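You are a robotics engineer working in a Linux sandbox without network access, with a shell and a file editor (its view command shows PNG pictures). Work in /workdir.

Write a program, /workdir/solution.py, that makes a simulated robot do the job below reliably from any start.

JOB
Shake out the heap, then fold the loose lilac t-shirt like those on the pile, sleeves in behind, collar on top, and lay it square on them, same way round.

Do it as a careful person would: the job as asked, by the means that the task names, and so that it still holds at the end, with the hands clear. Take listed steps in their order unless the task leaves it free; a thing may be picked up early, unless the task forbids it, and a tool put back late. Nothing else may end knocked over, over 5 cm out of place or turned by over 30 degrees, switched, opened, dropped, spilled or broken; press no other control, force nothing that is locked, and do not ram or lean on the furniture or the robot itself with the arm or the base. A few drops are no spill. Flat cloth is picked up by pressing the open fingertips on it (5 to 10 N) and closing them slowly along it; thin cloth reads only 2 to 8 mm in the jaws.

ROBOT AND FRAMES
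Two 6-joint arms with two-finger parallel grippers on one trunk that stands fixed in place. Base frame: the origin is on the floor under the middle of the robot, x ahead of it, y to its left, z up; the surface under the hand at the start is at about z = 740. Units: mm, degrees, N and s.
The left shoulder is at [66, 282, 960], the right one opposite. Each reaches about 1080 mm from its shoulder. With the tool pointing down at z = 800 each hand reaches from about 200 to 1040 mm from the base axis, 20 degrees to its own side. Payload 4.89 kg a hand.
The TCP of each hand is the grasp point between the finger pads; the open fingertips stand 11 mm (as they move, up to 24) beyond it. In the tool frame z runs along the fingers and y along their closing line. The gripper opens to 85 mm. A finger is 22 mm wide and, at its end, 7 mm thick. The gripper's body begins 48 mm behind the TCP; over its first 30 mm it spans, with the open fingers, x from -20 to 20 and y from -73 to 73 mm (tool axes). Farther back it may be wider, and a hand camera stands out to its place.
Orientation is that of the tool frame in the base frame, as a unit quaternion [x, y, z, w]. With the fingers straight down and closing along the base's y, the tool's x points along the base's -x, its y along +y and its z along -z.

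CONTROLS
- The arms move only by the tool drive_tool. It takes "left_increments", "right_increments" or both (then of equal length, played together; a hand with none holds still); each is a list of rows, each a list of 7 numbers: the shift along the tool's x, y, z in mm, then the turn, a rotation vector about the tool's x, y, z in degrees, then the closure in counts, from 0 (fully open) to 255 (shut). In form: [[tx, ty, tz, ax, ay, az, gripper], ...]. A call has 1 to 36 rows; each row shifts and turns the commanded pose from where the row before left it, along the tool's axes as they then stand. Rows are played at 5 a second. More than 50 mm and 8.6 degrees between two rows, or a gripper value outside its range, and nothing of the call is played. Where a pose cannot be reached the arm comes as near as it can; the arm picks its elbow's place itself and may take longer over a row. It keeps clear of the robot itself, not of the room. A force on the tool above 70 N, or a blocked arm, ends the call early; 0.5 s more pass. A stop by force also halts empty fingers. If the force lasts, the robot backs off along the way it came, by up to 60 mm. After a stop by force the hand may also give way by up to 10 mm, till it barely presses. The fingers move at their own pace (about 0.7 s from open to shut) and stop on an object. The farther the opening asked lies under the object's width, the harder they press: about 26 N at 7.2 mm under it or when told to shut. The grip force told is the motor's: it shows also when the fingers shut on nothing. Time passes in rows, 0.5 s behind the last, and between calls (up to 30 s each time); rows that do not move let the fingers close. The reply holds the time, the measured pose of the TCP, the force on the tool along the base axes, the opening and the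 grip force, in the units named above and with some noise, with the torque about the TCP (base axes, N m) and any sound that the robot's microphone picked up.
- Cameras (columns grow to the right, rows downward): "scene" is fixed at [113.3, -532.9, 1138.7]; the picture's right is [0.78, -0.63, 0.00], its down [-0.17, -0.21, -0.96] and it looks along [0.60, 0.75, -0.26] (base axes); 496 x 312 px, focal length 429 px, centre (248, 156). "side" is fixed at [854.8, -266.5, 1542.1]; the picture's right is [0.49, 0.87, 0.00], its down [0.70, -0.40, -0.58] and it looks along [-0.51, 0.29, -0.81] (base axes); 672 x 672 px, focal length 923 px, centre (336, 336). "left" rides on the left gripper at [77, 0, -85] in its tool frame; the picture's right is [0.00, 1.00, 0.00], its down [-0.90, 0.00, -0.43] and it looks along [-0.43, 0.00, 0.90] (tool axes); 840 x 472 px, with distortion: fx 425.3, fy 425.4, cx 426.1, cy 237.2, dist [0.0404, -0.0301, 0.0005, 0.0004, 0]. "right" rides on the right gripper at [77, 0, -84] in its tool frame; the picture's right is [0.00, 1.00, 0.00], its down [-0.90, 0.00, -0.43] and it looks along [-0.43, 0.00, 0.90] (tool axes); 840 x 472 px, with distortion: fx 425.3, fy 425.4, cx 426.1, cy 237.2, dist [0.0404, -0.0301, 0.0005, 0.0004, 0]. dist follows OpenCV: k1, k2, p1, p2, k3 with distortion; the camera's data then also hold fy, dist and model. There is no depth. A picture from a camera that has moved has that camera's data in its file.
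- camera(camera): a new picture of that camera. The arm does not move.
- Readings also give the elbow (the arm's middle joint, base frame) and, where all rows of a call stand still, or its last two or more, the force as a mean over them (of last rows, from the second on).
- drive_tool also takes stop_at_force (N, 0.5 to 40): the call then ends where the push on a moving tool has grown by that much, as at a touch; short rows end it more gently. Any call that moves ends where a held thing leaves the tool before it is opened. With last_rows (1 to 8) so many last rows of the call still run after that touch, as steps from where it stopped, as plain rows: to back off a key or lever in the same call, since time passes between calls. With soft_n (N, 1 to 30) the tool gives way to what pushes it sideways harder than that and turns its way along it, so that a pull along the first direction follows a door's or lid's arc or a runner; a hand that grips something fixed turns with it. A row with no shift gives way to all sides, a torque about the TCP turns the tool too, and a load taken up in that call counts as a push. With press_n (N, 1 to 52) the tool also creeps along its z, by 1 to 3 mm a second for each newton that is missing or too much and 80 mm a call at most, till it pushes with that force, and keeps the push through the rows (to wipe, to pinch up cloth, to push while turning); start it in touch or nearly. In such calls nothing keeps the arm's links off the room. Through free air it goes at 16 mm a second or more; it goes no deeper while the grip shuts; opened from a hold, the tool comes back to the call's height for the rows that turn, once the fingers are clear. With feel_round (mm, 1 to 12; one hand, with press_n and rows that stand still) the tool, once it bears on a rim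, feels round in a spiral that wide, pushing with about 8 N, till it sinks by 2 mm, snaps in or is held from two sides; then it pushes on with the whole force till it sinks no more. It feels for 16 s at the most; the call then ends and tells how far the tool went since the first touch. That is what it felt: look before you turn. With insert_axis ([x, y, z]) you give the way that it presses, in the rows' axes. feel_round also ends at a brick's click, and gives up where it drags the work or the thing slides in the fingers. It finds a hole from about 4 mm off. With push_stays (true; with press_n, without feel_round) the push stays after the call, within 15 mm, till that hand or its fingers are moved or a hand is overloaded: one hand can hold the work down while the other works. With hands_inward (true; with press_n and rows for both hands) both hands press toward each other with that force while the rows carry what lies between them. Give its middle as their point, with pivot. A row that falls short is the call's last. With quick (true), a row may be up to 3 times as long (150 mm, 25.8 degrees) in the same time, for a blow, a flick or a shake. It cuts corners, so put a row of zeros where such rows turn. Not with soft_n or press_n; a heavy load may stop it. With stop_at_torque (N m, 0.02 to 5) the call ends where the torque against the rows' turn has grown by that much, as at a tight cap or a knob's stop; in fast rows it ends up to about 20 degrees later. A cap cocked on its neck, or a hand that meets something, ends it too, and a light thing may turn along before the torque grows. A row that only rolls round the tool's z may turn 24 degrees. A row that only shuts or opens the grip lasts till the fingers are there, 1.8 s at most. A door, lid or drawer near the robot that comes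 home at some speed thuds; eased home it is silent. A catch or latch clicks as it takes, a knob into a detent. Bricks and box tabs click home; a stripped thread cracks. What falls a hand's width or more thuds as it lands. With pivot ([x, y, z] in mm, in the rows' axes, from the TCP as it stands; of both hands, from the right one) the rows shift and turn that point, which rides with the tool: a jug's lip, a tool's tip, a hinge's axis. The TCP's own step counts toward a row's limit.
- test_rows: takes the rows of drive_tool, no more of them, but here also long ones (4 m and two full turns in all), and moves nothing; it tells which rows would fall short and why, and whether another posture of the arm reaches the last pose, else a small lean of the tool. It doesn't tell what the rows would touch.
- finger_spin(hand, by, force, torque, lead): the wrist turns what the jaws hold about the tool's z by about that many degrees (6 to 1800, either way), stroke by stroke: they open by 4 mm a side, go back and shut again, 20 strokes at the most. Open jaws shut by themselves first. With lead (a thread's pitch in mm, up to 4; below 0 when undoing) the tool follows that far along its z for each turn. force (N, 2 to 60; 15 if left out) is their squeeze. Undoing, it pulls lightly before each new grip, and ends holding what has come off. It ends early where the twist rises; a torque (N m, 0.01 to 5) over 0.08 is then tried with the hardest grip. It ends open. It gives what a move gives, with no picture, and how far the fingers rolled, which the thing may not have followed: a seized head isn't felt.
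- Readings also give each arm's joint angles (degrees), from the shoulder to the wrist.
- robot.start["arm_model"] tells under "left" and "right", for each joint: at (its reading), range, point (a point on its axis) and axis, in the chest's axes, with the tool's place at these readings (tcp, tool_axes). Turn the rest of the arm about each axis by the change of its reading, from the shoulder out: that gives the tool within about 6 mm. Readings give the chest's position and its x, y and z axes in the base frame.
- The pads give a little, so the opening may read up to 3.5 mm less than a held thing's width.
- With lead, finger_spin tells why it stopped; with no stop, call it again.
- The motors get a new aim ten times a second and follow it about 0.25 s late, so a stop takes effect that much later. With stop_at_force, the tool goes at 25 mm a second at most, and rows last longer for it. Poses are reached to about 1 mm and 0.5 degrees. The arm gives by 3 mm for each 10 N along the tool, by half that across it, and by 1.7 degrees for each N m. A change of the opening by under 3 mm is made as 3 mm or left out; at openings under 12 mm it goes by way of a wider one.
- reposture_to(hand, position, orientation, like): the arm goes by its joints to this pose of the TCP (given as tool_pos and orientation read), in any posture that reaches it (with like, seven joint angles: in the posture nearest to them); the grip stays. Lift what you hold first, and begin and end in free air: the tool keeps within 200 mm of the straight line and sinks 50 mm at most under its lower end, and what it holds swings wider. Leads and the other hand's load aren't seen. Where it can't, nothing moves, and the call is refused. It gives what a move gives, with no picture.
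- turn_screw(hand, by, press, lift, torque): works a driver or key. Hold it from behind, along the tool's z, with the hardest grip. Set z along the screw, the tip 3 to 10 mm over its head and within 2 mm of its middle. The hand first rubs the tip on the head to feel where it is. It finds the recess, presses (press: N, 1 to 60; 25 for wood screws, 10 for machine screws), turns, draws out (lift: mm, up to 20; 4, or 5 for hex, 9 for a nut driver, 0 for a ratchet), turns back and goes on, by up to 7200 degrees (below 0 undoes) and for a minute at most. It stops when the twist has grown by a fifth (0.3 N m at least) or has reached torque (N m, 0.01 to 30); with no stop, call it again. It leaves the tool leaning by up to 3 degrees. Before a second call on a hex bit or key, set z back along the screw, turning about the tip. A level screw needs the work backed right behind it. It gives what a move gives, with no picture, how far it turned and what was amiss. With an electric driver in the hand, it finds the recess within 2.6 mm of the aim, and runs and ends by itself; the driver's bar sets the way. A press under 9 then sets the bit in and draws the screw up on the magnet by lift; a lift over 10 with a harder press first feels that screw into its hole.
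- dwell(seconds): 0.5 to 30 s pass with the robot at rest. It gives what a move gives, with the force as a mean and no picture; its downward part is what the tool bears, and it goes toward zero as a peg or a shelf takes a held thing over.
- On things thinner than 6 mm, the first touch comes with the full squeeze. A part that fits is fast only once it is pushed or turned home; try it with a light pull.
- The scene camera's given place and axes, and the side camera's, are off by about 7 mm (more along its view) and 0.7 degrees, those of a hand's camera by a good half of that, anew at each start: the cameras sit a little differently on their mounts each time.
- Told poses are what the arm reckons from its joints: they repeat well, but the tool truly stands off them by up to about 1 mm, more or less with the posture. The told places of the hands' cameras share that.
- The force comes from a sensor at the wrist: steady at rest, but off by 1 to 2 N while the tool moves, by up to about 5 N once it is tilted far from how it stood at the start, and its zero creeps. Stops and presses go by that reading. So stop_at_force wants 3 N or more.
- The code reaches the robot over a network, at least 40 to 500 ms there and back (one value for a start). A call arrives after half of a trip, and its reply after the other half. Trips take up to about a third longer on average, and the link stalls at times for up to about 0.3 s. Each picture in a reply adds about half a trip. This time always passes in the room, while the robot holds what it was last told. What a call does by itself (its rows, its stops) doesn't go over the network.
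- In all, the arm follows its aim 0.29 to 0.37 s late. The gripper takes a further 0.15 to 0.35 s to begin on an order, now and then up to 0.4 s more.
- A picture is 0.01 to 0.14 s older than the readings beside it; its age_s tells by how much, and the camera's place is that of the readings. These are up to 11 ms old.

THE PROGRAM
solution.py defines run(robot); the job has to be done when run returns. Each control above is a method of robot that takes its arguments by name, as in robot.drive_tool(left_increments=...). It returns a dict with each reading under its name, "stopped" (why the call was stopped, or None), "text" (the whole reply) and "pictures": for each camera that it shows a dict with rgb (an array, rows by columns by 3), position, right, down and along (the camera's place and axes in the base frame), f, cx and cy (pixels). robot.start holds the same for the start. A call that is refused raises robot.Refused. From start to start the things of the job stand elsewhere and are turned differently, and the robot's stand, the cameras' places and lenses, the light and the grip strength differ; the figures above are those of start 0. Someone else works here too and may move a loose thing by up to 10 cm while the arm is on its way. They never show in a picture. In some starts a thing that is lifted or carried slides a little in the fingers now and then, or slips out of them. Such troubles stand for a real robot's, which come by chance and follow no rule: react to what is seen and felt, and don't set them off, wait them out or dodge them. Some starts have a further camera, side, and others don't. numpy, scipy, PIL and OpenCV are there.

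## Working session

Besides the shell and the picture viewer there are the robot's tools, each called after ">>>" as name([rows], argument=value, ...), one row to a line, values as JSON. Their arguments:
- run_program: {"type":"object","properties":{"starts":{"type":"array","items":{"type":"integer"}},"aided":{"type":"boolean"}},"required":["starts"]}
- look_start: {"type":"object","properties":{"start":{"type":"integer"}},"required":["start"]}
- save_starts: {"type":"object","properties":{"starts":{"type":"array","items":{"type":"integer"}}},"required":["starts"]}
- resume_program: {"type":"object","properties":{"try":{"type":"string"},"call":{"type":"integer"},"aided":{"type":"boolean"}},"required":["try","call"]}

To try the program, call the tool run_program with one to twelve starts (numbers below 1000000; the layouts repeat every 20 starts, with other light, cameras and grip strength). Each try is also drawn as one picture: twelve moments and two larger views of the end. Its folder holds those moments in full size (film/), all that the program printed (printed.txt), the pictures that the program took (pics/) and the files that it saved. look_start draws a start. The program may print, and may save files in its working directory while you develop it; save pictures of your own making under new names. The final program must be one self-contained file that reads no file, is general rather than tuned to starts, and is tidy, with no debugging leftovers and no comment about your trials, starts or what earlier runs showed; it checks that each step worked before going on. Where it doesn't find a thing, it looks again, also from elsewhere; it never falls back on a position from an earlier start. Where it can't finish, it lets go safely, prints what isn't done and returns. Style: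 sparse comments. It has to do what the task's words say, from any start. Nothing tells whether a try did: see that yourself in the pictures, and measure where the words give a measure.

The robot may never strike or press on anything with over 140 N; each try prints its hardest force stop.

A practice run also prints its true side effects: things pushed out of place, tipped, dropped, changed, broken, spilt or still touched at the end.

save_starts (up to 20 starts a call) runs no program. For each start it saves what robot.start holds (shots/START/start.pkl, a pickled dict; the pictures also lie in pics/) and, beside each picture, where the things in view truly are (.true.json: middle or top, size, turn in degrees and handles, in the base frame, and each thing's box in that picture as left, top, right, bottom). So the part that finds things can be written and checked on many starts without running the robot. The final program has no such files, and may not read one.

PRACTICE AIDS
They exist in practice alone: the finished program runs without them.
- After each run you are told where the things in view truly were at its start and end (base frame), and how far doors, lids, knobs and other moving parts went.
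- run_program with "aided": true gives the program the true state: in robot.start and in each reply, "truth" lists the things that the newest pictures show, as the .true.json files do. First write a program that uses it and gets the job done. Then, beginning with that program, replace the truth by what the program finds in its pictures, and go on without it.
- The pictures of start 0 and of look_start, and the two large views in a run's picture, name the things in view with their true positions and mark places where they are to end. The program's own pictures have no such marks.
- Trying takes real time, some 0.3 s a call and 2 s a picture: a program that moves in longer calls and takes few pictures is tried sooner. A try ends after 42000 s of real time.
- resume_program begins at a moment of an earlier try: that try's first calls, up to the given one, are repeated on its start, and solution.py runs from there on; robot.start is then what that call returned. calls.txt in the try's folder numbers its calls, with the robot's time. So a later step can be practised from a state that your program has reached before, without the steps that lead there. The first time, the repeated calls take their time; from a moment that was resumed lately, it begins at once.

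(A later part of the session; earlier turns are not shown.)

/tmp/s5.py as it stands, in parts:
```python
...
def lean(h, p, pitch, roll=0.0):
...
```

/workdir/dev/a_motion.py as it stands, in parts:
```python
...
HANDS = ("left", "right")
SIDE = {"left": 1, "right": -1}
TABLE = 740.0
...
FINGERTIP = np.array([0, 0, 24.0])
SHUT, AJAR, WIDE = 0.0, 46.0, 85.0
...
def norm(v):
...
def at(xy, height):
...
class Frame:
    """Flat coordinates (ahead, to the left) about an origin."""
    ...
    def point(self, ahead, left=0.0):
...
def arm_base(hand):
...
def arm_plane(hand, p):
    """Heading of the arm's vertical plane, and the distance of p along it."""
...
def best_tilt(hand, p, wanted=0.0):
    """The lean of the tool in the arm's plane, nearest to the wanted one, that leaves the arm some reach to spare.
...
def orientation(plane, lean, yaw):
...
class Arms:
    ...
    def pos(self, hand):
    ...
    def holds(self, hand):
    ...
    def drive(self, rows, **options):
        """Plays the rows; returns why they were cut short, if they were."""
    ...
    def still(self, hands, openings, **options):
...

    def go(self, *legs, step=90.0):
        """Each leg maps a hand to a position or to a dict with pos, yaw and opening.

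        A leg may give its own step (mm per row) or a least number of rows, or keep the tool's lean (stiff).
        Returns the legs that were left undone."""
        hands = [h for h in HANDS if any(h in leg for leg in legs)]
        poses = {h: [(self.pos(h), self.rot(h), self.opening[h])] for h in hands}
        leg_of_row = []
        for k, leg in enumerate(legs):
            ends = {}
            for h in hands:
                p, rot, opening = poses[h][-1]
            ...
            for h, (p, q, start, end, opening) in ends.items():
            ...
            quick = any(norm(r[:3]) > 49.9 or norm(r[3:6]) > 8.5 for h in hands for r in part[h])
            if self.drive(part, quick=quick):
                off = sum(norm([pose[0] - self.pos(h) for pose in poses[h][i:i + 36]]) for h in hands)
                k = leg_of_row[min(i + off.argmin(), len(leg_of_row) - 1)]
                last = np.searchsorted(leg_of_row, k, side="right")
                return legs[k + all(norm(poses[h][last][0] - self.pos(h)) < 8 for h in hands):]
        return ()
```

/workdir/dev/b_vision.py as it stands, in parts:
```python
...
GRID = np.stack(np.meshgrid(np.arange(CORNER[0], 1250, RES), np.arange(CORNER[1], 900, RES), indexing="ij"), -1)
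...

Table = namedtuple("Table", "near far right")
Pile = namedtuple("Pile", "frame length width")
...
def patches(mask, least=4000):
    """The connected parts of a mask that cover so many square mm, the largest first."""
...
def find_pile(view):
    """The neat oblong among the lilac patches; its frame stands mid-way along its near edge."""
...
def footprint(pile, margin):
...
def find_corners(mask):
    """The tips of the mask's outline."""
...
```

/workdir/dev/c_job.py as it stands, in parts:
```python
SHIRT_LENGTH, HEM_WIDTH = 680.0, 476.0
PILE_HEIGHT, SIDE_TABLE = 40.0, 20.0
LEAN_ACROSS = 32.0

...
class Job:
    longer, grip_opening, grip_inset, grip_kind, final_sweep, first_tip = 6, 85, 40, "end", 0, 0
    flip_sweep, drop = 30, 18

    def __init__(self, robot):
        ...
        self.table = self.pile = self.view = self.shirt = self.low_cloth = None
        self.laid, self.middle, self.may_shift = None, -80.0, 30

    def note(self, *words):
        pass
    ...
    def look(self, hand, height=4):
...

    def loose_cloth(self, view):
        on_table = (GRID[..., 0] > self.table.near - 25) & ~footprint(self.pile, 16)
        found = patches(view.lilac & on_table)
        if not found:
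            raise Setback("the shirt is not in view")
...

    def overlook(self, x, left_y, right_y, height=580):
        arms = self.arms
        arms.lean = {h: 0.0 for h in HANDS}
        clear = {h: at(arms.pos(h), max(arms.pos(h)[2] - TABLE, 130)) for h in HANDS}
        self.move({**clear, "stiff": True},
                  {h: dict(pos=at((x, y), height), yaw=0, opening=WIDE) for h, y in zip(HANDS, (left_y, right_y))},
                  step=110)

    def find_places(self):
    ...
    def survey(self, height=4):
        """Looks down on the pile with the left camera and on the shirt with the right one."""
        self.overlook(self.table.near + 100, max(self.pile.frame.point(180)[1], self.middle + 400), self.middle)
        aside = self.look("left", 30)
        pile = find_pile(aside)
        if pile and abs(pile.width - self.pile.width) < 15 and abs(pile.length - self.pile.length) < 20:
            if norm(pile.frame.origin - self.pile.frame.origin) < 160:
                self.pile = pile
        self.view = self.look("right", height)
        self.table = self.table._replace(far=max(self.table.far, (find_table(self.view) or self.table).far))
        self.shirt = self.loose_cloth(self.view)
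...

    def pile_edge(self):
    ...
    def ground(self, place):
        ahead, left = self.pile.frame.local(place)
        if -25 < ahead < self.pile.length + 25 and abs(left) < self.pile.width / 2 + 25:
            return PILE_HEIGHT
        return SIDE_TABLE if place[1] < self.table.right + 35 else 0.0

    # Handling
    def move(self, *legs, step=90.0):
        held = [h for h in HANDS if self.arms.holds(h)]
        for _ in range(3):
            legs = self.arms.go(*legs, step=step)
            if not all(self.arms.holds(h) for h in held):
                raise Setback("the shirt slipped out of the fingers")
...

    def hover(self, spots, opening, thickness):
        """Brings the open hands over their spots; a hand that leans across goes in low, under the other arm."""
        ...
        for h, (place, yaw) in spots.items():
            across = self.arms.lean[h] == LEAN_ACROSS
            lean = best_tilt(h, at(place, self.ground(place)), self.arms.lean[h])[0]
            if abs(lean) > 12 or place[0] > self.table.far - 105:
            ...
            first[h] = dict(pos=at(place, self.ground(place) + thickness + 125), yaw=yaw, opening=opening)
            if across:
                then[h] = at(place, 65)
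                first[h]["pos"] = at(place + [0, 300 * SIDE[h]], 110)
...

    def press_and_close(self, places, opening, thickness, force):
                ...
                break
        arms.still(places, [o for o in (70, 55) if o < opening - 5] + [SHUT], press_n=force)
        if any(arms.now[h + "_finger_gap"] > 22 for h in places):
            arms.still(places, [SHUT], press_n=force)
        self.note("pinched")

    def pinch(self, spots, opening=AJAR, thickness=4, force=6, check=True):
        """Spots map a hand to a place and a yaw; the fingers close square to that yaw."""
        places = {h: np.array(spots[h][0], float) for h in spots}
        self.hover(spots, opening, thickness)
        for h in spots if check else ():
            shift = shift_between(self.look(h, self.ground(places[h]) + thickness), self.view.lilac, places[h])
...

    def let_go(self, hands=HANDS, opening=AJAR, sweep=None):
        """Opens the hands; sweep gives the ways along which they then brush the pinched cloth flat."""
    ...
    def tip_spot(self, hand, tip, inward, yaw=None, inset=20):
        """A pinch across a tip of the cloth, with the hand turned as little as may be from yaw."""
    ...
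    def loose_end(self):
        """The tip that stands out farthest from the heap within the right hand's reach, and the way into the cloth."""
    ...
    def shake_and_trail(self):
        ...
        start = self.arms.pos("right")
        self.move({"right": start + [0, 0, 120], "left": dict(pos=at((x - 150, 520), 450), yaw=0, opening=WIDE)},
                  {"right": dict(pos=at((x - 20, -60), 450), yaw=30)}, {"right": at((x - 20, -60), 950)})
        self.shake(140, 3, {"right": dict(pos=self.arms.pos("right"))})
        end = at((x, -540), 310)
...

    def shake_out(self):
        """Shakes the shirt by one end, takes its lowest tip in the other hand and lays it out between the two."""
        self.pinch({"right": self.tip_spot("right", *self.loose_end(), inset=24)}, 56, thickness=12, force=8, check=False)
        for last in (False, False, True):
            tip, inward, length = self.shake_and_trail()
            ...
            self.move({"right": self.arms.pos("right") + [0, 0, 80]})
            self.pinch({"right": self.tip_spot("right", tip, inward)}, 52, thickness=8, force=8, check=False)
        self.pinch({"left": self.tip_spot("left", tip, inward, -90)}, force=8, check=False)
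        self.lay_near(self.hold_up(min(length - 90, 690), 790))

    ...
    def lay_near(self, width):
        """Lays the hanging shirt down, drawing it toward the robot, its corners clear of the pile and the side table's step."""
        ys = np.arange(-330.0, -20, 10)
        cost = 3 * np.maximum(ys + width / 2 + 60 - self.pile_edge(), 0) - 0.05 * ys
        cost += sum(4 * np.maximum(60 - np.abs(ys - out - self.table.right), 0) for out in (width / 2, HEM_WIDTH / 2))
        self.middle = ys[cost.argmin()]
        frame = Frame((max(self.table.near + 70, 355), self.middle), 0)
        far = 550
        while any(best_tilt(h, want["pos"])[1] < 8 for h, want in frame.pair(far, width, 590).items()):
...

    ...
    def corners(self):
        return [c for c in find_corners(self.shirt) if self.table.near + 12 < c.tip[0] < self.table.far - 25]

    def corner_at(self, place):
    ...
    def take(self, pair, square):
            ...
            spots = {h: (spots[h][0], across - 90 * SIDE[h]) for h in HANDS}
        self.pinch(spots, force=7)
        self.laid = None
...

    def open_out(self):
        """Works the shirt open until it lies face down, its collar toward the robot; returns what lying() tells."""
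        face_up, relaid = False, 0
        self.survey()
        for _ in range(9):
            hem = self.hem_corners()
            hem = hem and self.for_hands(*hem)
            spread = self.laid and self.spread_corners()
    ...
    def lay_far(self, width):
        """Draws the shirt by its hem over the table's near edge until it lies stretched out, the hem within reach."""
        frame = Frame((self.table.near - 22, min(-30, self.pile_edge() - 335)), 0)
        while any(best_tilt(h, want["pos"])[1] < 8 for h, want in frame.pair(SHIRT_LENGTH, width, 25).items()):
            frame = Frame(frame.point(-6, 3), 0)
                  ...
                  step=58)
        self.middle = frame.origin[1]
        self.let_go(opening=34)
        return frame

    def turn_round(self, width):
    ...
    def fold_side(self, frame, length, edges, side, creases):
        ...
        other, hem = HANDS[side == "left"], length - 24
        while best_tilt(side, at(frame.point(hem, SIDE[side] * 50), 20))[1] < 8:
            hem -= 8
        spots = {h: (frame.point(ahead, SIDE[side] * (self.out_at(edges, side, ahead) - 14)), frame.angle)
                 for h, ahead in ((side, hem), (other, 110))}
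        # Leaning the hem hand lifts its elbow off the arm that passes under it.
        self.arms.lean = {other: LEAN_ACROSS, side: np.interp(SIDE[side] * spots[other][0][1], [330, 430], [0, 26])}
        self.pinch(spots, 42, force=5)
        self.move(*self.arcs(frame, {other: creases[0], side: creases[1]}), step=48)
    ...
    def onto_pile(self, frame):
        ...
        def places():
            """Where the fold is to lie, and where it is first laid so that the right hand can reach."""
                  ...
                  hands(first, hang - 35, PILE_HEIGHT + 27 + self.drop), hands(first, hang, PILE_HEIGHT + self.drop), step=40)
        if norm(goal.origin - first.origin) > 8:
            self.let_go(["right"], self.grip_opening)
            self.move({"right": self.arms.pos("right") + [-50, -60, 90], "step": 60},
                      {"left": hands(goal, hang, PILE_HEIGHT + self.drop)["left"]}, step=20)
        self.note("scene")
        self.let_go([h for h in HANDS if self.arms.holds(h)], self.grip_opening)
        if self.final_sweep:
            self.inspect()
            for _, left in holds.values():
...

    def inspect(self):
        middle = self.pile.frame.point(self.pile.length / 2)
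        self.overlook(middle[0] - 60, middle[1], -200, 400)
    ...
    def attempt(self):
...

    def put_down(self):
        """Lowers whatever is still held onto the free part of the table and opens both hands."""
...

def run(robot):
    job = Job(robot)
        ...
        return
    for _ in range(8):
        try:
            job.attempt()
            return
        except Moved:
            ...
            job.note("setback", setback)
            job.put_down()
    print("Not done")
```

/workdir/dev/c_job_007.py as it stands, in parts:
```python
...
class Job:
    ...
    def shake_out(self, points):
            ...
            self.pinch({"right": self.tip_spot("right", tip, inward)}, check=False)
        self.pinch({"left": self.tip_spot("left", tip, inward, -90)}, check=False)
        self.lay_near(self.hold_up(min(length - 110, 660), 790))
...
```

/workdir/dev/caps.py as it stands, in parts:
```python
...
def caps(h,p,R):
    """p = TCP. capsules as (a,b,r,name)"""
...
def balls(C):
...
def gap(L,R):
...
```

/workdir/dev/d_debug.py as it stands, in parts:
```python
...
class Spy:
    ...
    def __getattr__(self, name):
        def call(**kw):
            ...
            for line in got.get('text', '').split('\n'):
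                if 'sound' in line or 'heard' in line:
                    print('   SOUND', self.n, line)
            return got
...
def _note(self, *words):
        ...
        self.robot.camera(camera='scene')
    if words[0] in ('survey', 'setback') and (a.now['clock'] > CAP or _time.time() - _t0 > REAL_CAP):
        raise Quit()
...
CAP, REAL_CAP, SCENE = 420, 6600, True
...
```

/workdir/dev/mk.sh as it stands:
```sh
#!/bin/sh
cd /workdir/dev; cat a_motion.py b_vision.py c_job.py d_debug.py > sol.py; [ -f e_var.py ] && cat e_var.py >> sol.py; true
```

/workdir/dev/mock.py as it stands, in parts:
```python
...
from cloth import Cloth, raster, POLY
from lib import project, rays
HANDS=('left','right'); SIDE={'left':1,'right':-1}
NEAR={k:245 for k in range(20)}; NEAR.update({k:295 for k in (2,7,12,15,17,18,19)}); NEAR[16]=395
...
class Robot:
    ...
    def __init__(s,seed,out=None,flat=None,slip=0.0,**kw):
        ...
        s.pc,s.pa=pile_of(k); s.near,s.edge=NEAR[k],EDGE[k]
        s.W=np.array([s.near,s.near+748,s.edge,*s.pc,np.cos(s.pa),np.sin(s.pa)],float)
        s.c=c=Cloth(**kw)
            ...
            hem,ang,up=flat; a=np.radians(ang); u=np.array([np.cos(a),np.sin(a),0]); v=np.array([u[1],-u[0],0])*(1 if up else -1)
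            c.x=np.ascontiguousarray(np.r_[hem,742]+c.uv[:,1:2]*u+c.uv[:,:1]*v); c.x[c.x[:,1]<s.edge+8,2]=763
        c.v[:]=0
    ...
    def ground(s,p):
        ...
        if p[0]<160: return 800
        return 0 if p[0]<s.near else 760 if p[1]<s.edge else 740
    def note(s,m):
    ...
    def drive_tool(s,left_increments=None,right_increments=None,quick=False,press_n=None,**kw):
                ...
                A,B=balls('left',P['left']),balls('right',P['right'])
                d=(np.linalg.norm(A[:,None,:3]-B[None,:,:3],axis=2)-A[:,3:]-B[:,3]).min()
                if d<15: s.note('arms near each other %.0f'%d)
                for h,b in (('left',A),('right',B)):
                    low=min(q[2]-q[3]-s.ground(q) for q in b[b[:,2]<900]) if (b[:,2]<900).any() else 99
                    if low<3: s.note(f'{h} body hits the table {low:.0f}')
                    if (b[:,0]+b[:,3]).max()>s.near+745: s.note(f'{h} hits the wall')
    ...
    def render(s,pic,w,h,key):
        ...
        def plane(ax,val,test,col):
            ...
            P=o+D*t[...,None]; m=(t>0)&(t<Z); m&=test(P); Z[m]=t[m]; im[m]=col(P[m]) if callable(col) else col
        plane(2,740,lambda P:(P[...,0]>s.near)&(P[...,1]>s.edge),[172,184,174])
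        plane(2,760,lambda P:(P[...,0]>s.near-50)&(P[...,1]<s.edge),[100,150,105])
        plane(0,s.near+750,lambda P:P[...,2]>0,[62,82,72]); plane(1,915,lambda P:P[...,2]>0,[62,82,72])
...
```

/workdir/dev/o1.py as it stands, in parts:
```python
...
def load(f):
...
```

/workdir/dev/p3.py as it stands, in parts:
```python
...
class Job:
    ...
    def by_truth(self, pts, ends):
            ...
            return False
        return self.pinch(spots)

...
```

```bash
cd /workdir/dev; ls ../runs/011_start4; grep -il "force" ../runs/011_start4/*.txt; grep -h -i "reach" ../runs/011_start*/calls.txt | cut -c1-200 | head; cat >> caps.py <<'E'
def elbow_gap(L,R):
    (A,na),(B,nb)=balls(caps('left',*L)),balls(caps('right',*R)); na,nb=np.array(na),np.array(nb)
    d=np.linalg.norm(A[:,None,:3]-B[None,:,:3],axis=2)-A[:,3:]-B[:,3]
    ka,kb=~np.isin(na,['sh','upper']),~np.isin(nb,['sh','upper'])
    return round(d[ka][:,kb].min())
E
cat > k1.py <<'E'
import sys; sys.path.insert(0,'/workdir/dev')
import numpy as np, caps
exec(open('/workdir/dev/a_motion.py').read())
def P(h,xy,z,lean,dplane=0):
    p=at(xy,z); pl=arm_plane(h,p)[0]+dplane; R=orientation(pl,best_tilt(h,p,lean)[0],pl).as_matrix()
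    return p-R@FINGERTIP,R
def G(a,b): return caps.elbow_gap(a,b),caps.gap(a,b)[0]
def Q(h,xy,z,lean):
    p=at(xy,z); pl=arm_plane(h,p)[0]; R=orientation(pl,lean,pl).as_matrix()
    return p-R@FINGERTIP,R
print('limits',[G(Q('left',a,z,l),Q('right',b,25,lr)) for a,z,l,b,lr in (((1060,204),104,40,(531,256),32),((1061,206),83,40,(530,300),40),((1021,205),25,40,(531,256),32),((1020,204),25,40,(530,300),40),((960,204),25,10,(429,300),32))])
for sx,hxs in ((535,(1030,1000,970)),(440,(978,)),(410,(948,))):
  for sy in (255,290,330,370):
    for hx in hxs:
      for lh,lr in ((26,32),(35,35)):
        print((sx,sy),hx,(lh,lr),[G(P('left',(hx,sy-55),a,lh),P('right',(sx,sy-d),b,lr)) for a,b,d in ((129,65,0),(49,49,0),(0,0,0),(38,55,16),(57,85,60))])
E
python3 k1.py | grep -v "^16 bl\|^007"
```

```text
calls.txt
film
film.png
pics
printed.txt
solution.py
../runs/011_start4/printed.txt
limits [(45, 45), (50, 43), (45, 45), (58, 51), (63, 11)]
(535, 255) 1030 (26, 32) [(31, 31), (17, 17), (33, 33), (24, 24), (51, 51)]
(535, 255) 1030 (35, 35) [(56, 56), (41, 41), (56, 56), (45, 45), (69, 69)]
(535, 255) 1000 (26, 32) [(55, 55), (41, 41), (59, 59), (43, 43), (65, 65)]
(535, 255) 1000 (35, 35) [(82, 82), (62, 62), (78, 78), (63, 63), (83, 83)]
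(535, 255) 970 (26, 32) [(84, 84), (66, 66), (84, 84), (65, 65), (81, 81)]
(535, 255) 970 (35, 35) [(106, 105), (83, 83), (99, 97), (82, 82), (97, 97)]
(535, 290) 1030 (26, 32) [(22, 22), (9, 9), (27, 27), (13, 13), (38, 38)]
(535, 290) 1030 (35, 35) [(51, 51), (34, 34), (52, 49), (36, 36), (58, 58)]
(535, 290) 1000 (26, 32) [(52, 52), (37, 37), (57, 56), (36, 36), (54, 54)]
(535, 290) 1000 (35, 35) [(78, 76), (57, 56), (75, 70), (56, 56), (72, 72)]
(535, 290) 970 (26, 32) [(82, 81), (63, 63), (83, 79), (60, 60), (72, 72)]
(535, 290) 970 (35, 35) [(102, 97), (79, 75), (96, 89), (76, 75), (87, 87)]
(535, 330) 1030 (26, 32) [(15, 15), (3, 3), (25, 21), (4, 4), (24, 24)]
(535, 330) 1030 (35, 35) [(47, 42), (29, 24), (48, 40), (27, 25), (44, 44)]
(535, 330) 1000 (26, 32) [(50, 48), (33, 31), (55, 49), (30, 30), (41, 41)]
(535, 330) 1000 (35, 35) [(74, 67), (53, 46), (72, 62), (49, 45), (60, 60)]
(535, 330) 970 (26, 32) [(80, 75), (60, 56), (82, 73), (55, 53), (61, 61)]
(535, 330) 970 (35, 35) [(99, 90), (75, 67), (94, 81), (70, 64), (77, 77)]
(535, 370) 1030 (26, 32) [(14, 10), (1, -5), (24, 16), (-3, -6), (10, 10)]
(535, 370) 1030 (35, 35) [(44, 35), (25, 15), (46, 33), (21, 13), (31, 30)]
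(535, 370) 1000 (26, 32) [(49, 43), (32, 25), (55, 44), (25, 21), (30, 30)]
(535, 370) 1000 (35, 35) [(72, 61), (50, 39), (71, 56), (44, 35), (49, 47)]
(535, 370) 970 (26, 32) [(80, 71), (59, 51), (81, 68), (51, 45), (51, 51)]
(535, 370) 970 (35, 35) [(98, 84), (73, 60), (92, 75), (65, 55), (67, 63)]
(440, 255) 978 (26, 32) [(88, 59), (81, 51), (103, 66), (84, 58), (101, 86)]
(440, 255) 978 (35, 35) [(110, 76), (100, 65), (120, 79), (102, 72), (118, 99)]
(440, 290) 978 (26, 32) [(84, 45), (77, 35), (101, 52), (78, 41), (91, 68)]
(440, 290) 978 (35, 35) [(105, 61), (95, 49), (117, 65), (95, 54), (108, 81)]
(440, 330) 978 (26, 32) [(81, 30), (73, 19), (99, 39), (72, 23), (80, 47)]
(440, 330) 978 (35, 35) [(101, 45), (90, 32), (114, 50), (89, 35), (97, 59)]
(440, 370) 978 (26, 32) [(79, 19), (71, 7), (98, 28), (68, 6), (70, 25)]
(440, 370) 978 (35, 35) [(98, 33), (87, 18), (111, 38), (84, 18), (87, 37)]
(410, 255) 948 (26, 32) [(114, 68), (107, 60), (130, 75), (109, 67), (122, 94)]
(410, 255) 948 (35, 35) [(133, 83), (123, 72), (145, 86), (125, 79), (138, 106)]
(410, 290) 948 (26, 32) [(110, 53), (103, 43), (128, 60), (103, 49), (113, 75)]
(410, 290) 948 (35, 35) [(128, 66), (119, 55), (142, 70), (119, 60), (129, 86)]
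(410, 330) 948 (26, 32) [(106, 36), (100, 25), (126, 45), (98, 29), (103, 52)]
(410, 330) 948 (35, 35) [(124, 48), (114, 36), (139, 53), (113, 39), (118, 63)]
(410, 370) 948 (26, 32) [(104, 24), (98, 12), (125, 33), (94, 11), (93, 29)]
(410, 370) 948 (35, 35) [(120, 34), (111, 20), (137, 40), (108, 20), (109, 40)]
```

```bash
cd /workdir/dev
python3 - <<'E'
import re
f='a_motion.py'; s=open(f).read()
s=s.replace('''    def go(self, *legs, step=90.0):''','''    def go(self, *legs, step=90.0, close=8.0):''')
s=s.replace('''        Returns the legs that were left undone."""''','''        Returns the legs that were left undone; one that ended closer than close counts as done."""''')
s=s.replace('''            if self.drive(part, quick=quick):
''','''            stopped = self.drive(part, quick=quick)
            if stopped or any(norm(poses[h][i + len(part[h])][0] - self.pos(h)) > 15 for h in hands):
''')
s=s.replace('''- self.pos(h)) < 8 for h in hands):]''','''- self.pos(h)) < close for h in hands):]''')
open(f,'w').write(s)

f='b_vision.py'; s=open(f).read()
s=s.replace('namedtuple("Table", "near far right")','namedtuple("Table", "near far right")')
open(f,'w').write(s)

f='c_job.py'; s=open(f).read()
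def rep(a,b,n=1):
    global s
    assert s.count(a)==n,(a,s.count(a))
    s=s.replace(a,b)
rep('''PILE_HEIGHT, SIDE_TABLE = 40.0, 20.0
LEAN_ACROSS = 32.0''','''PILE_HEIGHT = 40.0
CROSSING_LEAN = 34.0''')
rep('''        self.laid, self.middle, self.may_shift = None, -80.0, 30
''','''        self.laid, self.middle, self.may_shift, self.crossing = None, -80.0, 30, None
''')
rep('''    def overlook(self, x, left_y, right_y, height=580):
        arms = self.arms
        arms.lean = {h: 0.0 for h in HANDS}
        clear = {h: at(arms.pos(h), max(arms.pos(h)[2] - TABLE, 130)) for h in HANDS}
        self.move({**clear, "stiff": True},
                  {h: dict(pos=at((x, y), height), yaw=0, opening=WIDE) for h, y in zip(HANDS, (left_y, right_y))},
                  step=110)
''','''    def rising(self):
        """Legs that lift the empty hands straight off the cloth, opening them wide, and uncross the arms."""
        arms = self.arms
        low = {h: arms.pos(h) for h in HANDS if arms.pos(h)[2] < TABLE + 130}
        first = {h: p + [0, 0, 35] for h, p in low.items()}
        if self.crossing in low:
            low[self.crossing][1] = SIDE[self.crossing] * max(SIDE[self.crossing] * low[self.crossing][1], -100)
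        then = {h: dict(pos=at(p, 170), opening=WIDE) for h, p in low.items()}
        arms.lean, self.crossing = {h: 0.0 for h in HANDS}, None
        return [{**first, "stiff": True}, {**then, "stiff": True, "rows": 4}] if low else []

    def overlook(self, x, left_y, right_y, height=580):
        self.move(*self.rising(), {h: dict(pos=at((x, y), height), yaw=0, opening=WIDE) for h, y in zip(HANDS, (left_y, right_y))},
                  step=110)
''')
rep('''        self.overlook(self.table.near + 100, max(self.pile.frame.point(180)[1], self.middle + 400), self.middle)
        aside = self.look("left", 30)
        pile = find_pile(aside)
        if pile and abs(pile.width - self.pile.width) < 15 and abs(pile.length - self.pile.length) < 20:
            if norm(pile.frame.origin - self.pile.frame.origin) < 160:
                self.pile = pile
        self.view = self.look("right", height)
''','''        for self.middle in (self.middle, -480.0, 120.0):
            self.overlook(self.table.near + 100, max(self.pile.frame.point(180)[1], self.middle + 400), self.middle)
            aside = self.look("left", 30)
            pile = find_pile(aside)
            if pile and abs(pile.width - self.pile.width) < 15 and abs(pile.length - self.pile.length) < 20:
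                if norm(pile.frame.origin - self.pile.frame.origin) < 160:
                    self.pile = pile
            self.view = self.look("right", height)
            if patches(self.view.lilac & self.free_table()):
                break
''')
rep('''    def loose_cloth(self, view):
        on_table = (GRID[..., 0] > self.table.near - 25) & ~footprint(self.pile, 16)
        found = patches(view.lilac & on_table)
''','''    def free_table(self):
        return (GRID[..., 0] > self.table.near - 25) & ~footprint(self.pile, 16)

    def loose_cloth(self, view):
        found = patches(view.lilac & self.free_table())
''')
rep('''        if -25 < ahead < self.pile.length + 25 and abs(left) < self.pile.width / 2 + 25:
            return PILE_HEIGHT
        return SIDE_TABLE if place[1] < self.table.right + 35 else 0.0
''','''        return PILE_HEIGHT * (-25 < ahead < self.pile.length + 25 and abs(left) < self.pile.width / 2 + 25)
''')
rep('''        for _ in range(3):
            legs = self.arms.go(*legs, step=step)
''','''        for close in (8, 45, 45, 45):
            legs = self.arms.go(*legs, step=step, close=close)
''')
rep('''            across = self.arms.lean[h] == LEAN_ACROSS
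''','')
rep('''            if across:
                then[h] = at(place, 65)''','''            if h == self.crossing:
                then[h] = at(place, 60)''')
rep('''        if any(arms.now[h + "_finger_gap"] > 22 for h in places):
            arms.still(places, [SHUT], press_n=force)
''','''        if stopped or any(arms.now[h + "_finger_gap"] > 22 for h in places):
            arms.still(places, [SHUT] * 2)
''')
rep('''        arms.still(places, [o for o in (70, 55) if o < opening - 5] + [SHUT], press_n=force)''','''        stopped = arms.still(places, [o for o in (70, 55) if o < opening - 5] + [SHUT], press_n=force)''')
rep('''        places = {h: np.array(spots[h][0], float) for h in spots}
        self.hover(spots, opening, thickness)
''','''        places = {h: np.maximum(place, [self.table.near + 20, -np.inf]) for h, (place, _) in spots.items()}
        self.hover({h: (places[h], spots[h][1]) for h in spots}, opening, thickness)
''')
rep('''        self.move({"right": start + [0, 0, 120], "left": dict(pos=at((x - 150, 520), 450), yaw=0, opening=WIDE)},
                  {"right": dict(pos=at((x - 20, -60), 450), yaw=30)}, {"right": at((x - 20, -60), 950)})
''','''        height = max(start[2] - TABLE, 450)
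        self.move({"right": start + [0, 0, 120], "left": dict(pos=at((x - 150, 520), height), yaw=0, opening=WIDE)},
                  {"right": dict(pos=at((x - 20, -60), height), yaw=30)}, {"right": at((x - 20, -60), 950)})
''')
rep('''        self.pinch({"right": self.tip_spot("right", *self.loose_end(), inset=24)}, 56, thickness=12, force=8, check=False)
''','''        if not self.arms.holds("right"):
            self.pinch({"right": self.tip_spot("right", *self.loose_end(), inset=24)}, 56, thickness=12, force=8, check=False)
''')
rep('''        """Lays the hanging shirt down, drawing it toward the robot, its corners clear of the pile and the side table's step."""
        ys = np.arange(-330.0, -20, 10)
        cost = 3 * np.maximum(ys + width / 2 + 60 - self.pile_edge(), 0) - 0.05 * ys
        cost += sum(4 * np.maximum(60 - np.abs(ys - out - self.table.right), 0) for out in (width / 2, HEM_WIDTH / 2))
        self.middle = ys[cost.argmin()]
        frame = Frame((max(self.table.near + 70, 355), self.middle), 0)
''','''        """Lays the hanging shirt down beside the pile, drawing it toward the robot."""
        self.middle = min(-90.0, self.pile_edge() - 60 - width / 2)
        frame = Frame((max(self.table.near + 95, 355), self.middle), 0)
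''')
rep('''        return [c for c in find_corners(self.shirt) if self.table.near + 12 < c.tip[0] < self.table.far - 25]
''','''        return [c for c in find_corners(self.shirt) if c.tip[0] < self.table.far - 25]
''')
rep('''        face_up, relaid = False, 0
        self.survey()
''','''        face_up, relaid = False, 0
        if self.arms.holds("right"):
            self.shake_out()
        self.survey()
''')
rep('''        frame = Frame((self.table.near - 22, min(-30, self.pile_edge() - 335)), 0)
''','''        frame = Frame((np.clip(330, self.table.near - 50, self.table.near - 22), min(-20, self.pile_edge() - 335)), 0)
''')
rep('''        self.middle = frame.origin[1]
        self.let_go(opening=34)
''','''        self.middle = frame.origin[1]
        self.let_go(opening=60)
''')
rep('''y - 130
        self.let_go(opening=34)
''','''y - 130
        self.let_go(opening=60)
''')
rep('''        while best_tilt(side, at(frame.point(hem, SIDE[side] * 50), 20))[1] < 8:
            hem -= 8
''','''        # Leaning, and not stretched too far, the hem hand keeps its elbow above the arm that passes under it.
        while (norm(frame.point(hem, SIDE[side] * 225) - arm_base(side)) > 965
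               or best_tilt(side, at(frame.point(hem, SIDE[side] * 50), 20))[1] < 8):
            hem -= 8
''')
rep('''        # Leaning the hem hand lifts its elbow off the arm that passes under it.
        self.arms.lean = {other: LEAN_ACROSS, side: np.interp(SIDE[side] * spots[other][0][1], [330, 430], [0, 26])}
''','''        self.arms.lean, self.crossing = {h: CROSSING_LEAN for h in HANDS}, other
''')
a=s.index('    def put_down(self):'); b=s.index('def run(robot):')
s=s[:a]+'''    def recover(self):
        """Lets go after a setback, unless the shirt hangs from the right hand; from the left it is laid out in a line."""
        arms, self.laid = self.arms, None
        hanging = [h for h in HANDS if arms.holds(h) and arms.pos(h)[2] > TABLE + 170][-1:]
        arms.still([h for h in HANDS if h not in hanging], [60])
        if hanging == ["left"]:
            x, y = self.table.near + 240, min(120, self.pile_edge() - 90)
            height = max(arms.pos("left")[2] - TABLE, 450)
            self.move({"left": arms.pos("left") + [0, 0, 60], "right": dict(pos=at((x - 120, -620), height), yaw=0, opening=WIDE)},
                      {"left": dict(pos=at((x, y), height), yaw=-30)}, {"left": at((x, y), 900)}, {"rows": 4},
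                      {"left": at((x - 80, y - 540), 50), "right": at((x - 120, -700), 450)}, step=70)
            self.let_go(["left"], 60)
            self.middle = y - 270


'''+s[b:]
rep('''    for _ in range(8):
        try:
            job.attempt()
''','''    for tries in range(8):
        try:
            if tries:
                job.recover()
            job.attempt()
''')
rep('''            job.put_down()
''','')
open(f,'w').write(s)

f='d_debug.py'; s=open(f).read()
s=s.replace('''                if 'sound' in line or 'heard' in line:
                    print('   SOUND', self.n, line)''','''                if 'sound' in line or 'heard' in line or 'out of reach' in line:
                    print('   TEXT', self.n, line[:250])''')
open(f,'w').write(s)

f='mock.py'; s=open(f).read()
s=s.replace("760 if p[1]<s.edge else 740","740").replace("s.W=np.array([s.near,s.near+748,s.edge,","s.W=np.array([s.near,s.near+748,-3000,").replace("; c.x[c.x[:,1]<s.edge+8,2]=763","").replace("plane(2,760,lambda","plane(2,740,lambda")
s=s.replace('''                d=(np.linalg.norm(A[:,None,:3]-B[None,:,:3],axis=2)-A[:,3:]-B[:,3]).min()
                if d<15: s.note('arms near each other %.0f'%d)
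''','''                d=(np.linalg.norm(A[:,None,:3]-B[None,:,:3],axis=2)-A[:,3:]-B[:,3]).min()
                if d<120:
                    LR=[(P[h]['p'],P[h]['R']) for h in HANDS]; d,d2=caps.elbow_gap(*LR),caps.gap(*LR)[0]
                    if d<54 or d2<8: s.note('arms near each other %d %d'%(d,d2))
''').replace("from lib import project, rays","from lib import project, rays\nimport caps")
open(f,'w').write(s)
E
grep -n "table.right\|\.right" c_job.py b_vision.py; ./mk.sh; (O=a python3 g1.py 16 1 > /tmp/a.txt 2>&1 &  O=b python3 g1.py 1 1 > /tmp/b.txt 2>&1; wait); cut -c1-220 /tmp/a.txt /tmp/b.txt; python3 st.py a b
```

```text
c_job.py:112:            elif abs(place[1] - self.table.right) < 45:
pile [711. 471.] 8.0 -81.0
key 9270 {'longer': 0, 'grip_kind': 'side', 'grip_inset': 52, 'grip_opening': 60, 'drop': 25, 'final_sweep': 18}
8 t6 r2 shift left [8. 4.]
9 t6 r2 shift right [ 4. -4.]
16 t20 r11 hem hold 438 | truth [[445, 157, 742], [445, -319, 742], [955, 271, 742], [955, -433, 742]] neck [1126.0, -81.0, 742.0] open 0 top 742.0
21 t32 r17 flat [395.7 -26.5] 0.258 638 0.00141 [113. 229. 299. 269. 234. 228. 230. 232. 231. 233. 235.] [-117. -229. -297. -269. -234. -228. -230. -230. -233. -233. -235.]
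23 t35 r17 shift left [4. 4.]
24 t35 r18 shift right [ 2. -4.]
33 t49 r22 half 22 [125.1 127.3] [-10. 147. 147. 147. 148. 148. 148. 148. 147. 147. 151. 145.] [ -95. -207. -275. -255. -220. -208. -208. -208. -211. -211. -211. 109.]
35 t52 r22 shift right [ 6. -4.]
36 t52 r22 shift left [4. 4.]
   !! call 37 arms near each other 51 45
   !! call 40 arms near each other 51 48
45 t65 r26 strip right 260 3.03 [ 108. 129. 130. 131. 131. 132. 133. 132. 134. 135. 138. -104.] [ 34. -119. -124. -131. -133. -134. -133. -133. -134. -133. -136. -128.]
47 t68 r27 shift left [0. 0.]
48 t68 r27 shift right [ 6. -2.]
53 t76 r31 across 642 26.9 424 473 | l [ 472. 82. 1111.] gap 3.2 grip 26 F [ 0.4 -0.6 -1.3] r [ 460. -124. 1111.] gap 3.2 grip 26 F [-0.1 1. -0.9]
59 t85 r36 packet 329 4 {l:[333. 117.4] r:[ 286.4 -124.7]} [ 94. 137. 154. 153. 148. 140. 129.] [-102. -153. -150. -149. -149. -148. -117.] 0.0558
61 t88 r36 shift left [6. 2.]
62 t88 r36 shift right [ 2. -2.]
67 t95 r40 lifted left 287 127 104 409 128
68 t95 r40 lifted right 236 -135 54.3 248 89
68 t95 r40 scene
78 t108 r47 lifted left 259 125 76.5 385 122
79 t108 r48 lifted right 212 -133 30.7 339 84
79 t108 r48 scene
82 t113 r54 hanging {l:[184 125] r:[184 -133]} [0. 0.] 0 | l [ 494. 566. 1014.] gap 3.2 grip 26 F [ 0.9 -3.5 0. ] r [ 531. 310. 1015.] gap 3.2 grip 26 F [ 0.1 3.7 -1.6]
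84 t117 r59 scene
88 t122 r60 inspect | truth [[566, 294, 754], [782, 313, 780], [666, 539, 781], [707, 393, 781]] neck [753.0, 494.0, 796.0] open 0 top 844.3084661912025 corners None centre None
88 t122 r60 scene
93 t132 r61 inspect | truth [[566, 294, 754], [782, 313, 780], [666, 539, 781], [707, 393, 781]] neck [753.0, 494.0, 796.0] open 0 top 844.3084661912025 corners None centre None
93 t132 r61 scene
END 16 sim 133 awake 55 real 61 warnings 2
pile [536. 338.] 7.0 -214.0
key 8165 {'longer': 0, 'grip_opening': 72, 'grip_inset': 34, 'drop': 45, 'final_sweep': 18, 'flip_sweep': 0}
8 t6 r2 shift left [-8. -4.]
9 t6 r2 shift right [-6. 4.]
16 t20 r11 hem hold 438 | truth [[295, 24, 742], [295, -452, 742], [805, 138, 742], [805, -566, 742]] neck [976.0, -214.0, 742.0] open 0 top 742.0
21 t32 r18 flat [ 281.9 -164.2] -0.329 664 0.00335 [ 81. 203. 266. 254. 237. 229. 231. 232. 234. 234. 237. 241.] [ -79. -207. -276. -268. -243. -229. -231. -232. -234. -236. -237. -239.]
23 t35 r18 shift left [-8. 2.]
24 t35 r18 shift right [-2. 10.]
32 t48 r22 half 21.5 [130.5 128.1] [ 95. 142. 148. 152. 153. 153. 151. 150. 150. 150. 151. 149.] [ -67. -190. -258. -252. -223. -211. -211. -212. -212. -214. -213. -217.]
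34 t51 r22 shift right [-2. 6.]
35 t51 r22 shift left [ 0. -8.]
43 t63 r26 strip right 50 4.64 [ 86. 134. 141. 145. 145. 144. 142. 140. 139. 139. 136. 138.] [ -72. -150. -145. -143. -141. -142. -140. -141. -139. -137. -138. -140.]
45 t65 r27 shift left [-8. -6.]
46 t65 r27 shift right [-8. 6.]
51 t73 r31 across 659 29.7 438 470 | l [ 374. -56. 1110.] gap 3.2 grip 26 F [ 0.3 -0.9 -0.5] r [ 356. -280. 1110.] gap 3.2 grip 26 F [ 0.2 0.8 -1. ]
56 t81 r35 packet 316 24 {l:[342.8 124.6] r:[ 320.5 -123.5]} [ 69. 148. 150. 149. 148. 147. 147.] [ -79. -148. -148. -147. -150. -147. -131.] 0.00845
56 t81 r35 DOUBT the folded shirt is not as long as the pile
58 t84 r35 shift left [-6. -6.]
59 t84 r36 shift right [-8. 8.]
64 t92 r41 lifted left 303 119 50 198 0
65 t92 r41 lifted right 279 -115 38.5 201 0
65 t92 r41 scene
68 t97 r49 hanging {l:[255 119] r:[242 -115]} [-22. -2.] 0 | l [ 344. 426. 1078.] gap 3.2 grip 26 F [-0.1 -0.4 -0.2] r [ 361. 192. 1079.] gap 3.2 grip 26 F [-0.5 1. -1. ]
70 t102 r55 scene
74 t107 r57 inspect | truth [[602, 413, 781], [627, 230, 796], [584, 429, 825], [546, 279, 785]] neck [657.0, 378.0, 791.0] open 0 top 833.0698776220931 corners None centre None
74 t107 r57 scene
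79 t116 r57 inspect | truth [[602, 413, 781], [627, 230, 796], [584, 429, 825], [546, 279, 785]] neck [657.0, 378.0, 791.0] open 0 top 833.0698776220931 corners None centre None
79 t116 r57 scene
END 1 sim 116 awake 49 real 58 warnings 0
```

View /workdir/dev/m.png

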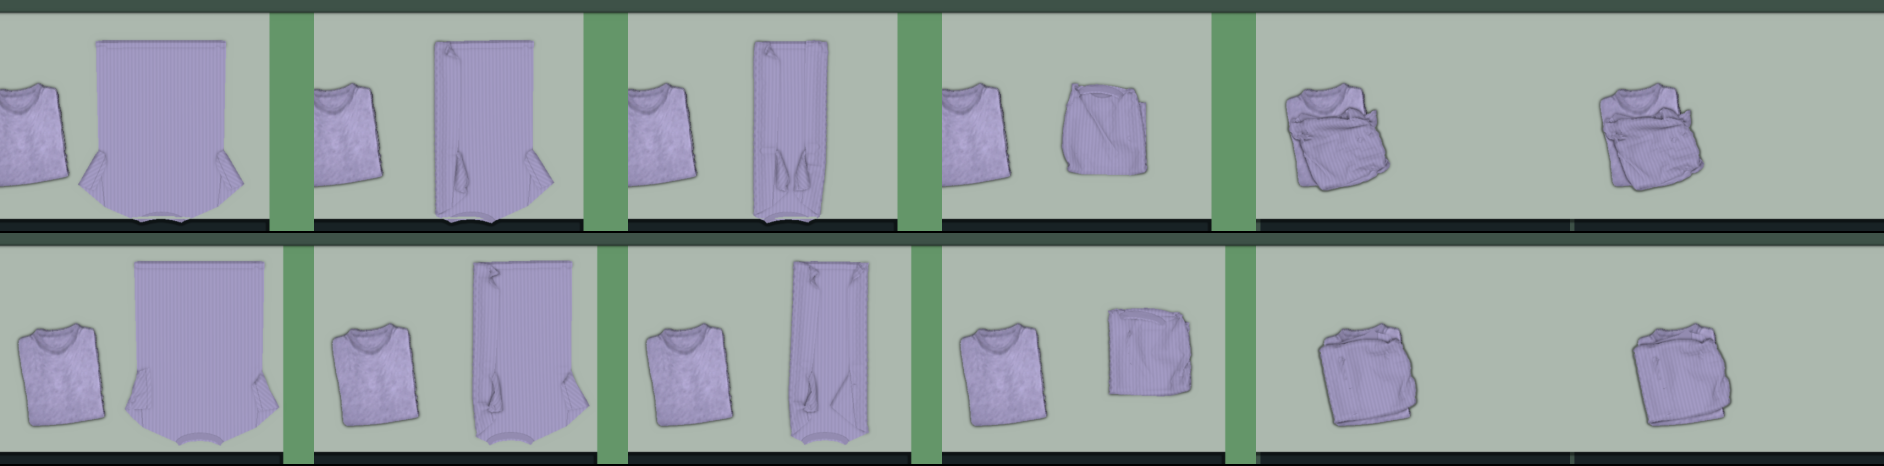

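```bash
cd /workdir/runs; for d in 011_start1 011_start13 010_start13 009_start0 008_start*; do echo "== $d: $(ls $d | tr '\n' ' ') pics: $(ls $d/pics 2>/dev/null | wc -l)"; ls -l --time-style=full-iso $d/pics 2>/dev/null | tail -2 | cut -c30-; tail -3 $d/printed.txt 2>/dev/null | cut -c1-200; done; cat 011_start16/calls.txt | sed -n 1,30p
```

```text
== 011_start1: pics printed.txt solution.py  pics: 18
68 1970-01-01 00:00:00.000000000 +0000 020_left.json
50 1970-01-01 00:00:00.000000000 +0000 020_left.png
11 t21 r516 pinched | r [449. -71. 742.] gap 5.9 grip 20 F [0.7 1.3 8.4]
15 t36 r1234 trail [613.5 -91.3] 750 | truth [[617, -92, 742], [500, -332, 766], [517, -546, 1049], [514, -311, 741]] neck [494.0, -453.0, 784.0] open 0.19 top 1079.0
18 t43 r1606 pressed {l:0.1} | l [ 617. -113. 741.] gap 46.8 grip 2 F [-1.1 1.3 8.1] r [ 530. -541. 1050.] gap 5.9 grip 20 F [-0.5 -0.2 -0.7]
== 011_start13: pics printed.txt solution.py  pics: 18
71 1970-01-01 00:00:00.000000000 +0000 020_left.json
05 1970-01-01 00:00:00.000000000 +0000 020_left.png
11 t18 r506 pinched | r [457. -68. 743.] gap 7.2 grip 14 F [-1. 0.6 8.2]
15 t32 r1168 trail [ 631.3 -128.8] 718 | truth [[630, -130, 742], [587, -330, 775], [509, -537, 1048], [523, -292, 746]] neck [474.0, -460.0, 795.0] open 0.18 top 1079.0
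18 t38 r1469 pressed {l:-1.2} | l [ 629. -150. 740.] gap 46.7 grip 2 F [-1. 1.6 8.2] r [ 529. -538. 1051.] gap 6.8 grip 12 F [-0.2 0. -0.4]
== 010_start13: calls.txt film film.png pics printed.txt solution.py  pics: 2
72 1970-01-01 00:00:00.000000000 +0000 003_right.json
06 1970-01-01 00:00:00.000000000 +0000 003_right.png
real start 1798456825.388857 2.6
real end 1798456850.285097
== 009_start0: calls.txt film film.png pics printed.txt solution.py  pics: 2
73 1970-01-01 00:00:00.000000000 +0000 003_right.json
94 1970-01-01 00:00:00.000000000 +0000 003_right.png
real start 1798456732.4590623 2.5
real end 1798456755.407786
== 008_start0: calls.txt film film.png pics printed.txt solution.py  pics: 16
70 1970-01-01 00:00:00.000000000 +0000 006_right.json
07 1970-01-01 00:00:00.000000000 +0000 006_right.png
heap press t45.8 r2257 [515.5  53.7 766.9] 50.4 0.0 [-0.4  1.   1. ] None
heap press t47.6 r2412 [515.6  53.6 760.7] 50.4 0.5 [-0.3  1.6  2.4] None
real end 1798456588.4360566
== 008_start1: calls.txt film film.png pics printed.txt solution.py  pics: 16
70 1970-01-01 00:00:00.000000000 +0000 007_right.json
73 1970-01-01 00:00:00.000000000 +0000 007_right.png
dragged t41.7 r1598 [ 334.3 -256.2  748.9] 3.1 44.6 [0.3 1.  0.4] None
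opened t43.5 r1739 [ 334.5 -255.9  748.9] 49.9 0.1 [0.1 0.8 0.4] None
real end 1798455916.2621508
== 008_start13: calls.txt film film.png pics printed.txt solution.py  pics: 16
73 1970-01-01 00:00:00.000000000 +0000 007_right.json
08 1970-01-01 00:00:00.000000000 +0000 007_right.png
dragged t43.0 r1756 [ 361.  -269.1  749.2] 3.4 26.2 [ 0.4 -0.1  1. ] None
opened t44.7 r1928 [ 361.1 -269.2  749.2] 50.2 0.0 [ 0.5 -0.3  1.3] None
real end 1798456105.3016331
== 008_start16: calls.txt film film.png pics printed.txt solution.py  pics: 16
71 1970-01-01 00:00:00.000000000 +0000 007_right.json
44 1970-01-01 00:00:00.000000000 +0000 007_right.png
heap press t42.3 r2078 [684.   77.  760.6] 50.0 0.0 [0.1 0.  0.8] None
heap press t44.1 r2158 [684.3  77.4 746.4] 50.0 0.0 [0.7 0.3 0.7] None
real end 1798456335.6923842
== 008_start4: pics printed.txt solution.py  pics: 16
70 1970-01-01 00:00:00.000000000 +0000 007_right.json
96 1970-01-01 00:00:00.000000000 +0000 007_right.png
opened t29.9 r833 [ 382.2 -191.6  747.5] 49.7 0.0 [-0.3  0.8 -0.4] None
low t31.1 r867 [ 384.  -191.3  745.3] 49.7 0.0 [ 0.5  0.7 -0.5] None
pressed t32.9 r1021 [ 384.  -191.5  736.7] 50.4 2.3 [-1.6 -1.  11.6] None
== 008_start7: calls.txt film film.png pics printed.txt solution.py  pics: 16
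67 1970-01-01 00:00:00.000000000 +0000 007_right.json
72 1970-01-01 00:00:00.000000000 +0000 007_right.png
dragged t37.2 r2198 [ 734.3 -192.9  747.4] 9.9 24.3 [-0.1  0.5  0.5] None
opened t38.7 r2371 [ 734.4 -192.8  747.5] 49.9 0.0 [0.1 0.1 0.6] None
real end 1798456547.2365503
1 2.7 s drive_tool
2 2.8 s camera
3 3.0 s camera
4 5.5 s drive_tool
5 5.7 s camera
6 5.9 s camera
7 8.1 s drive_tool
8 10.6 s drive_tool
9 12.2 s drive_tool
10 17.9 s drive_tool
11 22.2 s drive_tool
12 26.5 s drive_tool
13 31.6 s drive_tool
14 31.7 s camera
15 34.7 s drive_tool
16 36.3 s drive_tool
17 37.8 s drive_tool
18 43.6 s drive_tool
19 48.3 s drive_tool
20 49.6 s drive_tool
21 51.0 s drive_tool
22 53.9 s drive_tool
23 59.1 s drive_tool
24 61.3 s drive_tool
25 63.7 s drive_tool
26 63.8 s camera
27 64.0 s camera
28 66.7 s drive_tool
29 66.8 s camera
30 67.0 s camera
```

```bash
cd /workdir/dev; python3 - <<'E'
f='c_job.py'; s=open(f).read()
def rep(a,b,n=1):
    global s
    assert s.count(a)==n,(a,s.count(a))
    s=s.replace(a,b)
rep("np.clip(330, self.table.near - 50, self.table.near - 22)","np.clip(330, self.table.near - 32, self.table.near - 22)")
rep("arm_base(side)) > 965","arm_base(side)) > 955")
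rep("    flip_sweep, drop = 30, 18\n","    flip_sweep, drop, press_open, repinch = 30, 18, 0, 0\n")
rep("thickness=12, force=8, check=False","thickness=12, force=7, check=False")
rep("52, thickness=8, force=8, check=False","52, thickness=8, force=6, check=False")
rep("inward, -90)}, force=8, check=False","inward, -90)}, check=False")
rep("self.pinch(spots, force=7)","self.pinch(spots)")
rep('''        if norm(goal.origin - first.origin) > 8:
            self.let_go(["right"], self.grip_opening)
''','''        if norm(goal.origin - first.origin) > 8:
            self.set_free(["right"])
''')
rep('''        self.let_go([h for h in HANDS if self.arms.holds(h)], self.grip_opening)
        if self.final_sweep:
''','''        self.set_free([h for h in HANDS if self.arms.holds(h)])
        if self.repinch:
            self.inspect()
            for _, left in holds.values():
                self.pinch({"left": (goal.point(hang + self.repinch, left), goal.angle - 90)}, 36, thickness=22, force=2.5, check=False)
                self.move({"left": self.arms.pos("left") + [0, 0, 22]}, {"left": at(goal.point(size - 32, left), PILE_HEIGHT + 32)},
                          {"left": at(goal.point(size - 32, left), PILE_HEIGHT + 22)}, step=15)
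                self.let_go(["left"], 40)
                self.move(*self.rising())
        if self.final_sweep:
''')
rep('''    def inspect(self):
''','''    def set_free(self, hands):
        if self.press_open:
            self.move({**{h: at(self.arms.pos(h), PILE_HEIGHT + 8) for h in hands}, "stiff": True})
            self.arms.still(hands, [SHUT] * 4, press_n=self.press_open)
            self.note("pinched")
            self.arms.still(hands, [20, 45, self.grip_opening], press_n=self.press_open)
            self.note("pinched")
        else:
            self.let_go(hands, self.grip_opening)

    def inspect(self):
''')
open(f,'w').write(s)
f='d_debug.py'; s=open(f).read()
s=s.replace("if words[0] in ('survey', 'setback') and (a.now['clock'] > CAP or _time.time() - _t0 > REAL_CAP):","if words[0] in ('corners', 'setback') and (a.now['clock'] > CAP or _time.time() - _t0 > REAL_CAP):")
open(f,'w').write(s)
E
cat > keys.py <<'E'
import pickle
for k in range(20):
    st=pickle.load(open(f'/workdir/shots/{k}/start.pkl','rb')); print(k,int(abs(st['left_tool_pos'][0]) * 10 + abs(st['right_tool_pos'][1]) * 10),end='; ')
E
python3 keys.py
```

```text
0 9085; 1 8165; 2 8267; 3 8529; 4 10153; 5 7746; 6 10102; 7 9015; 8 9988; 9 8763; 10 9131; 11 8758; 12 8415; 13 8114; 14 8889; 15 6894; 16 9270; 17 8761; 18 8513; 19 7510; 
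```

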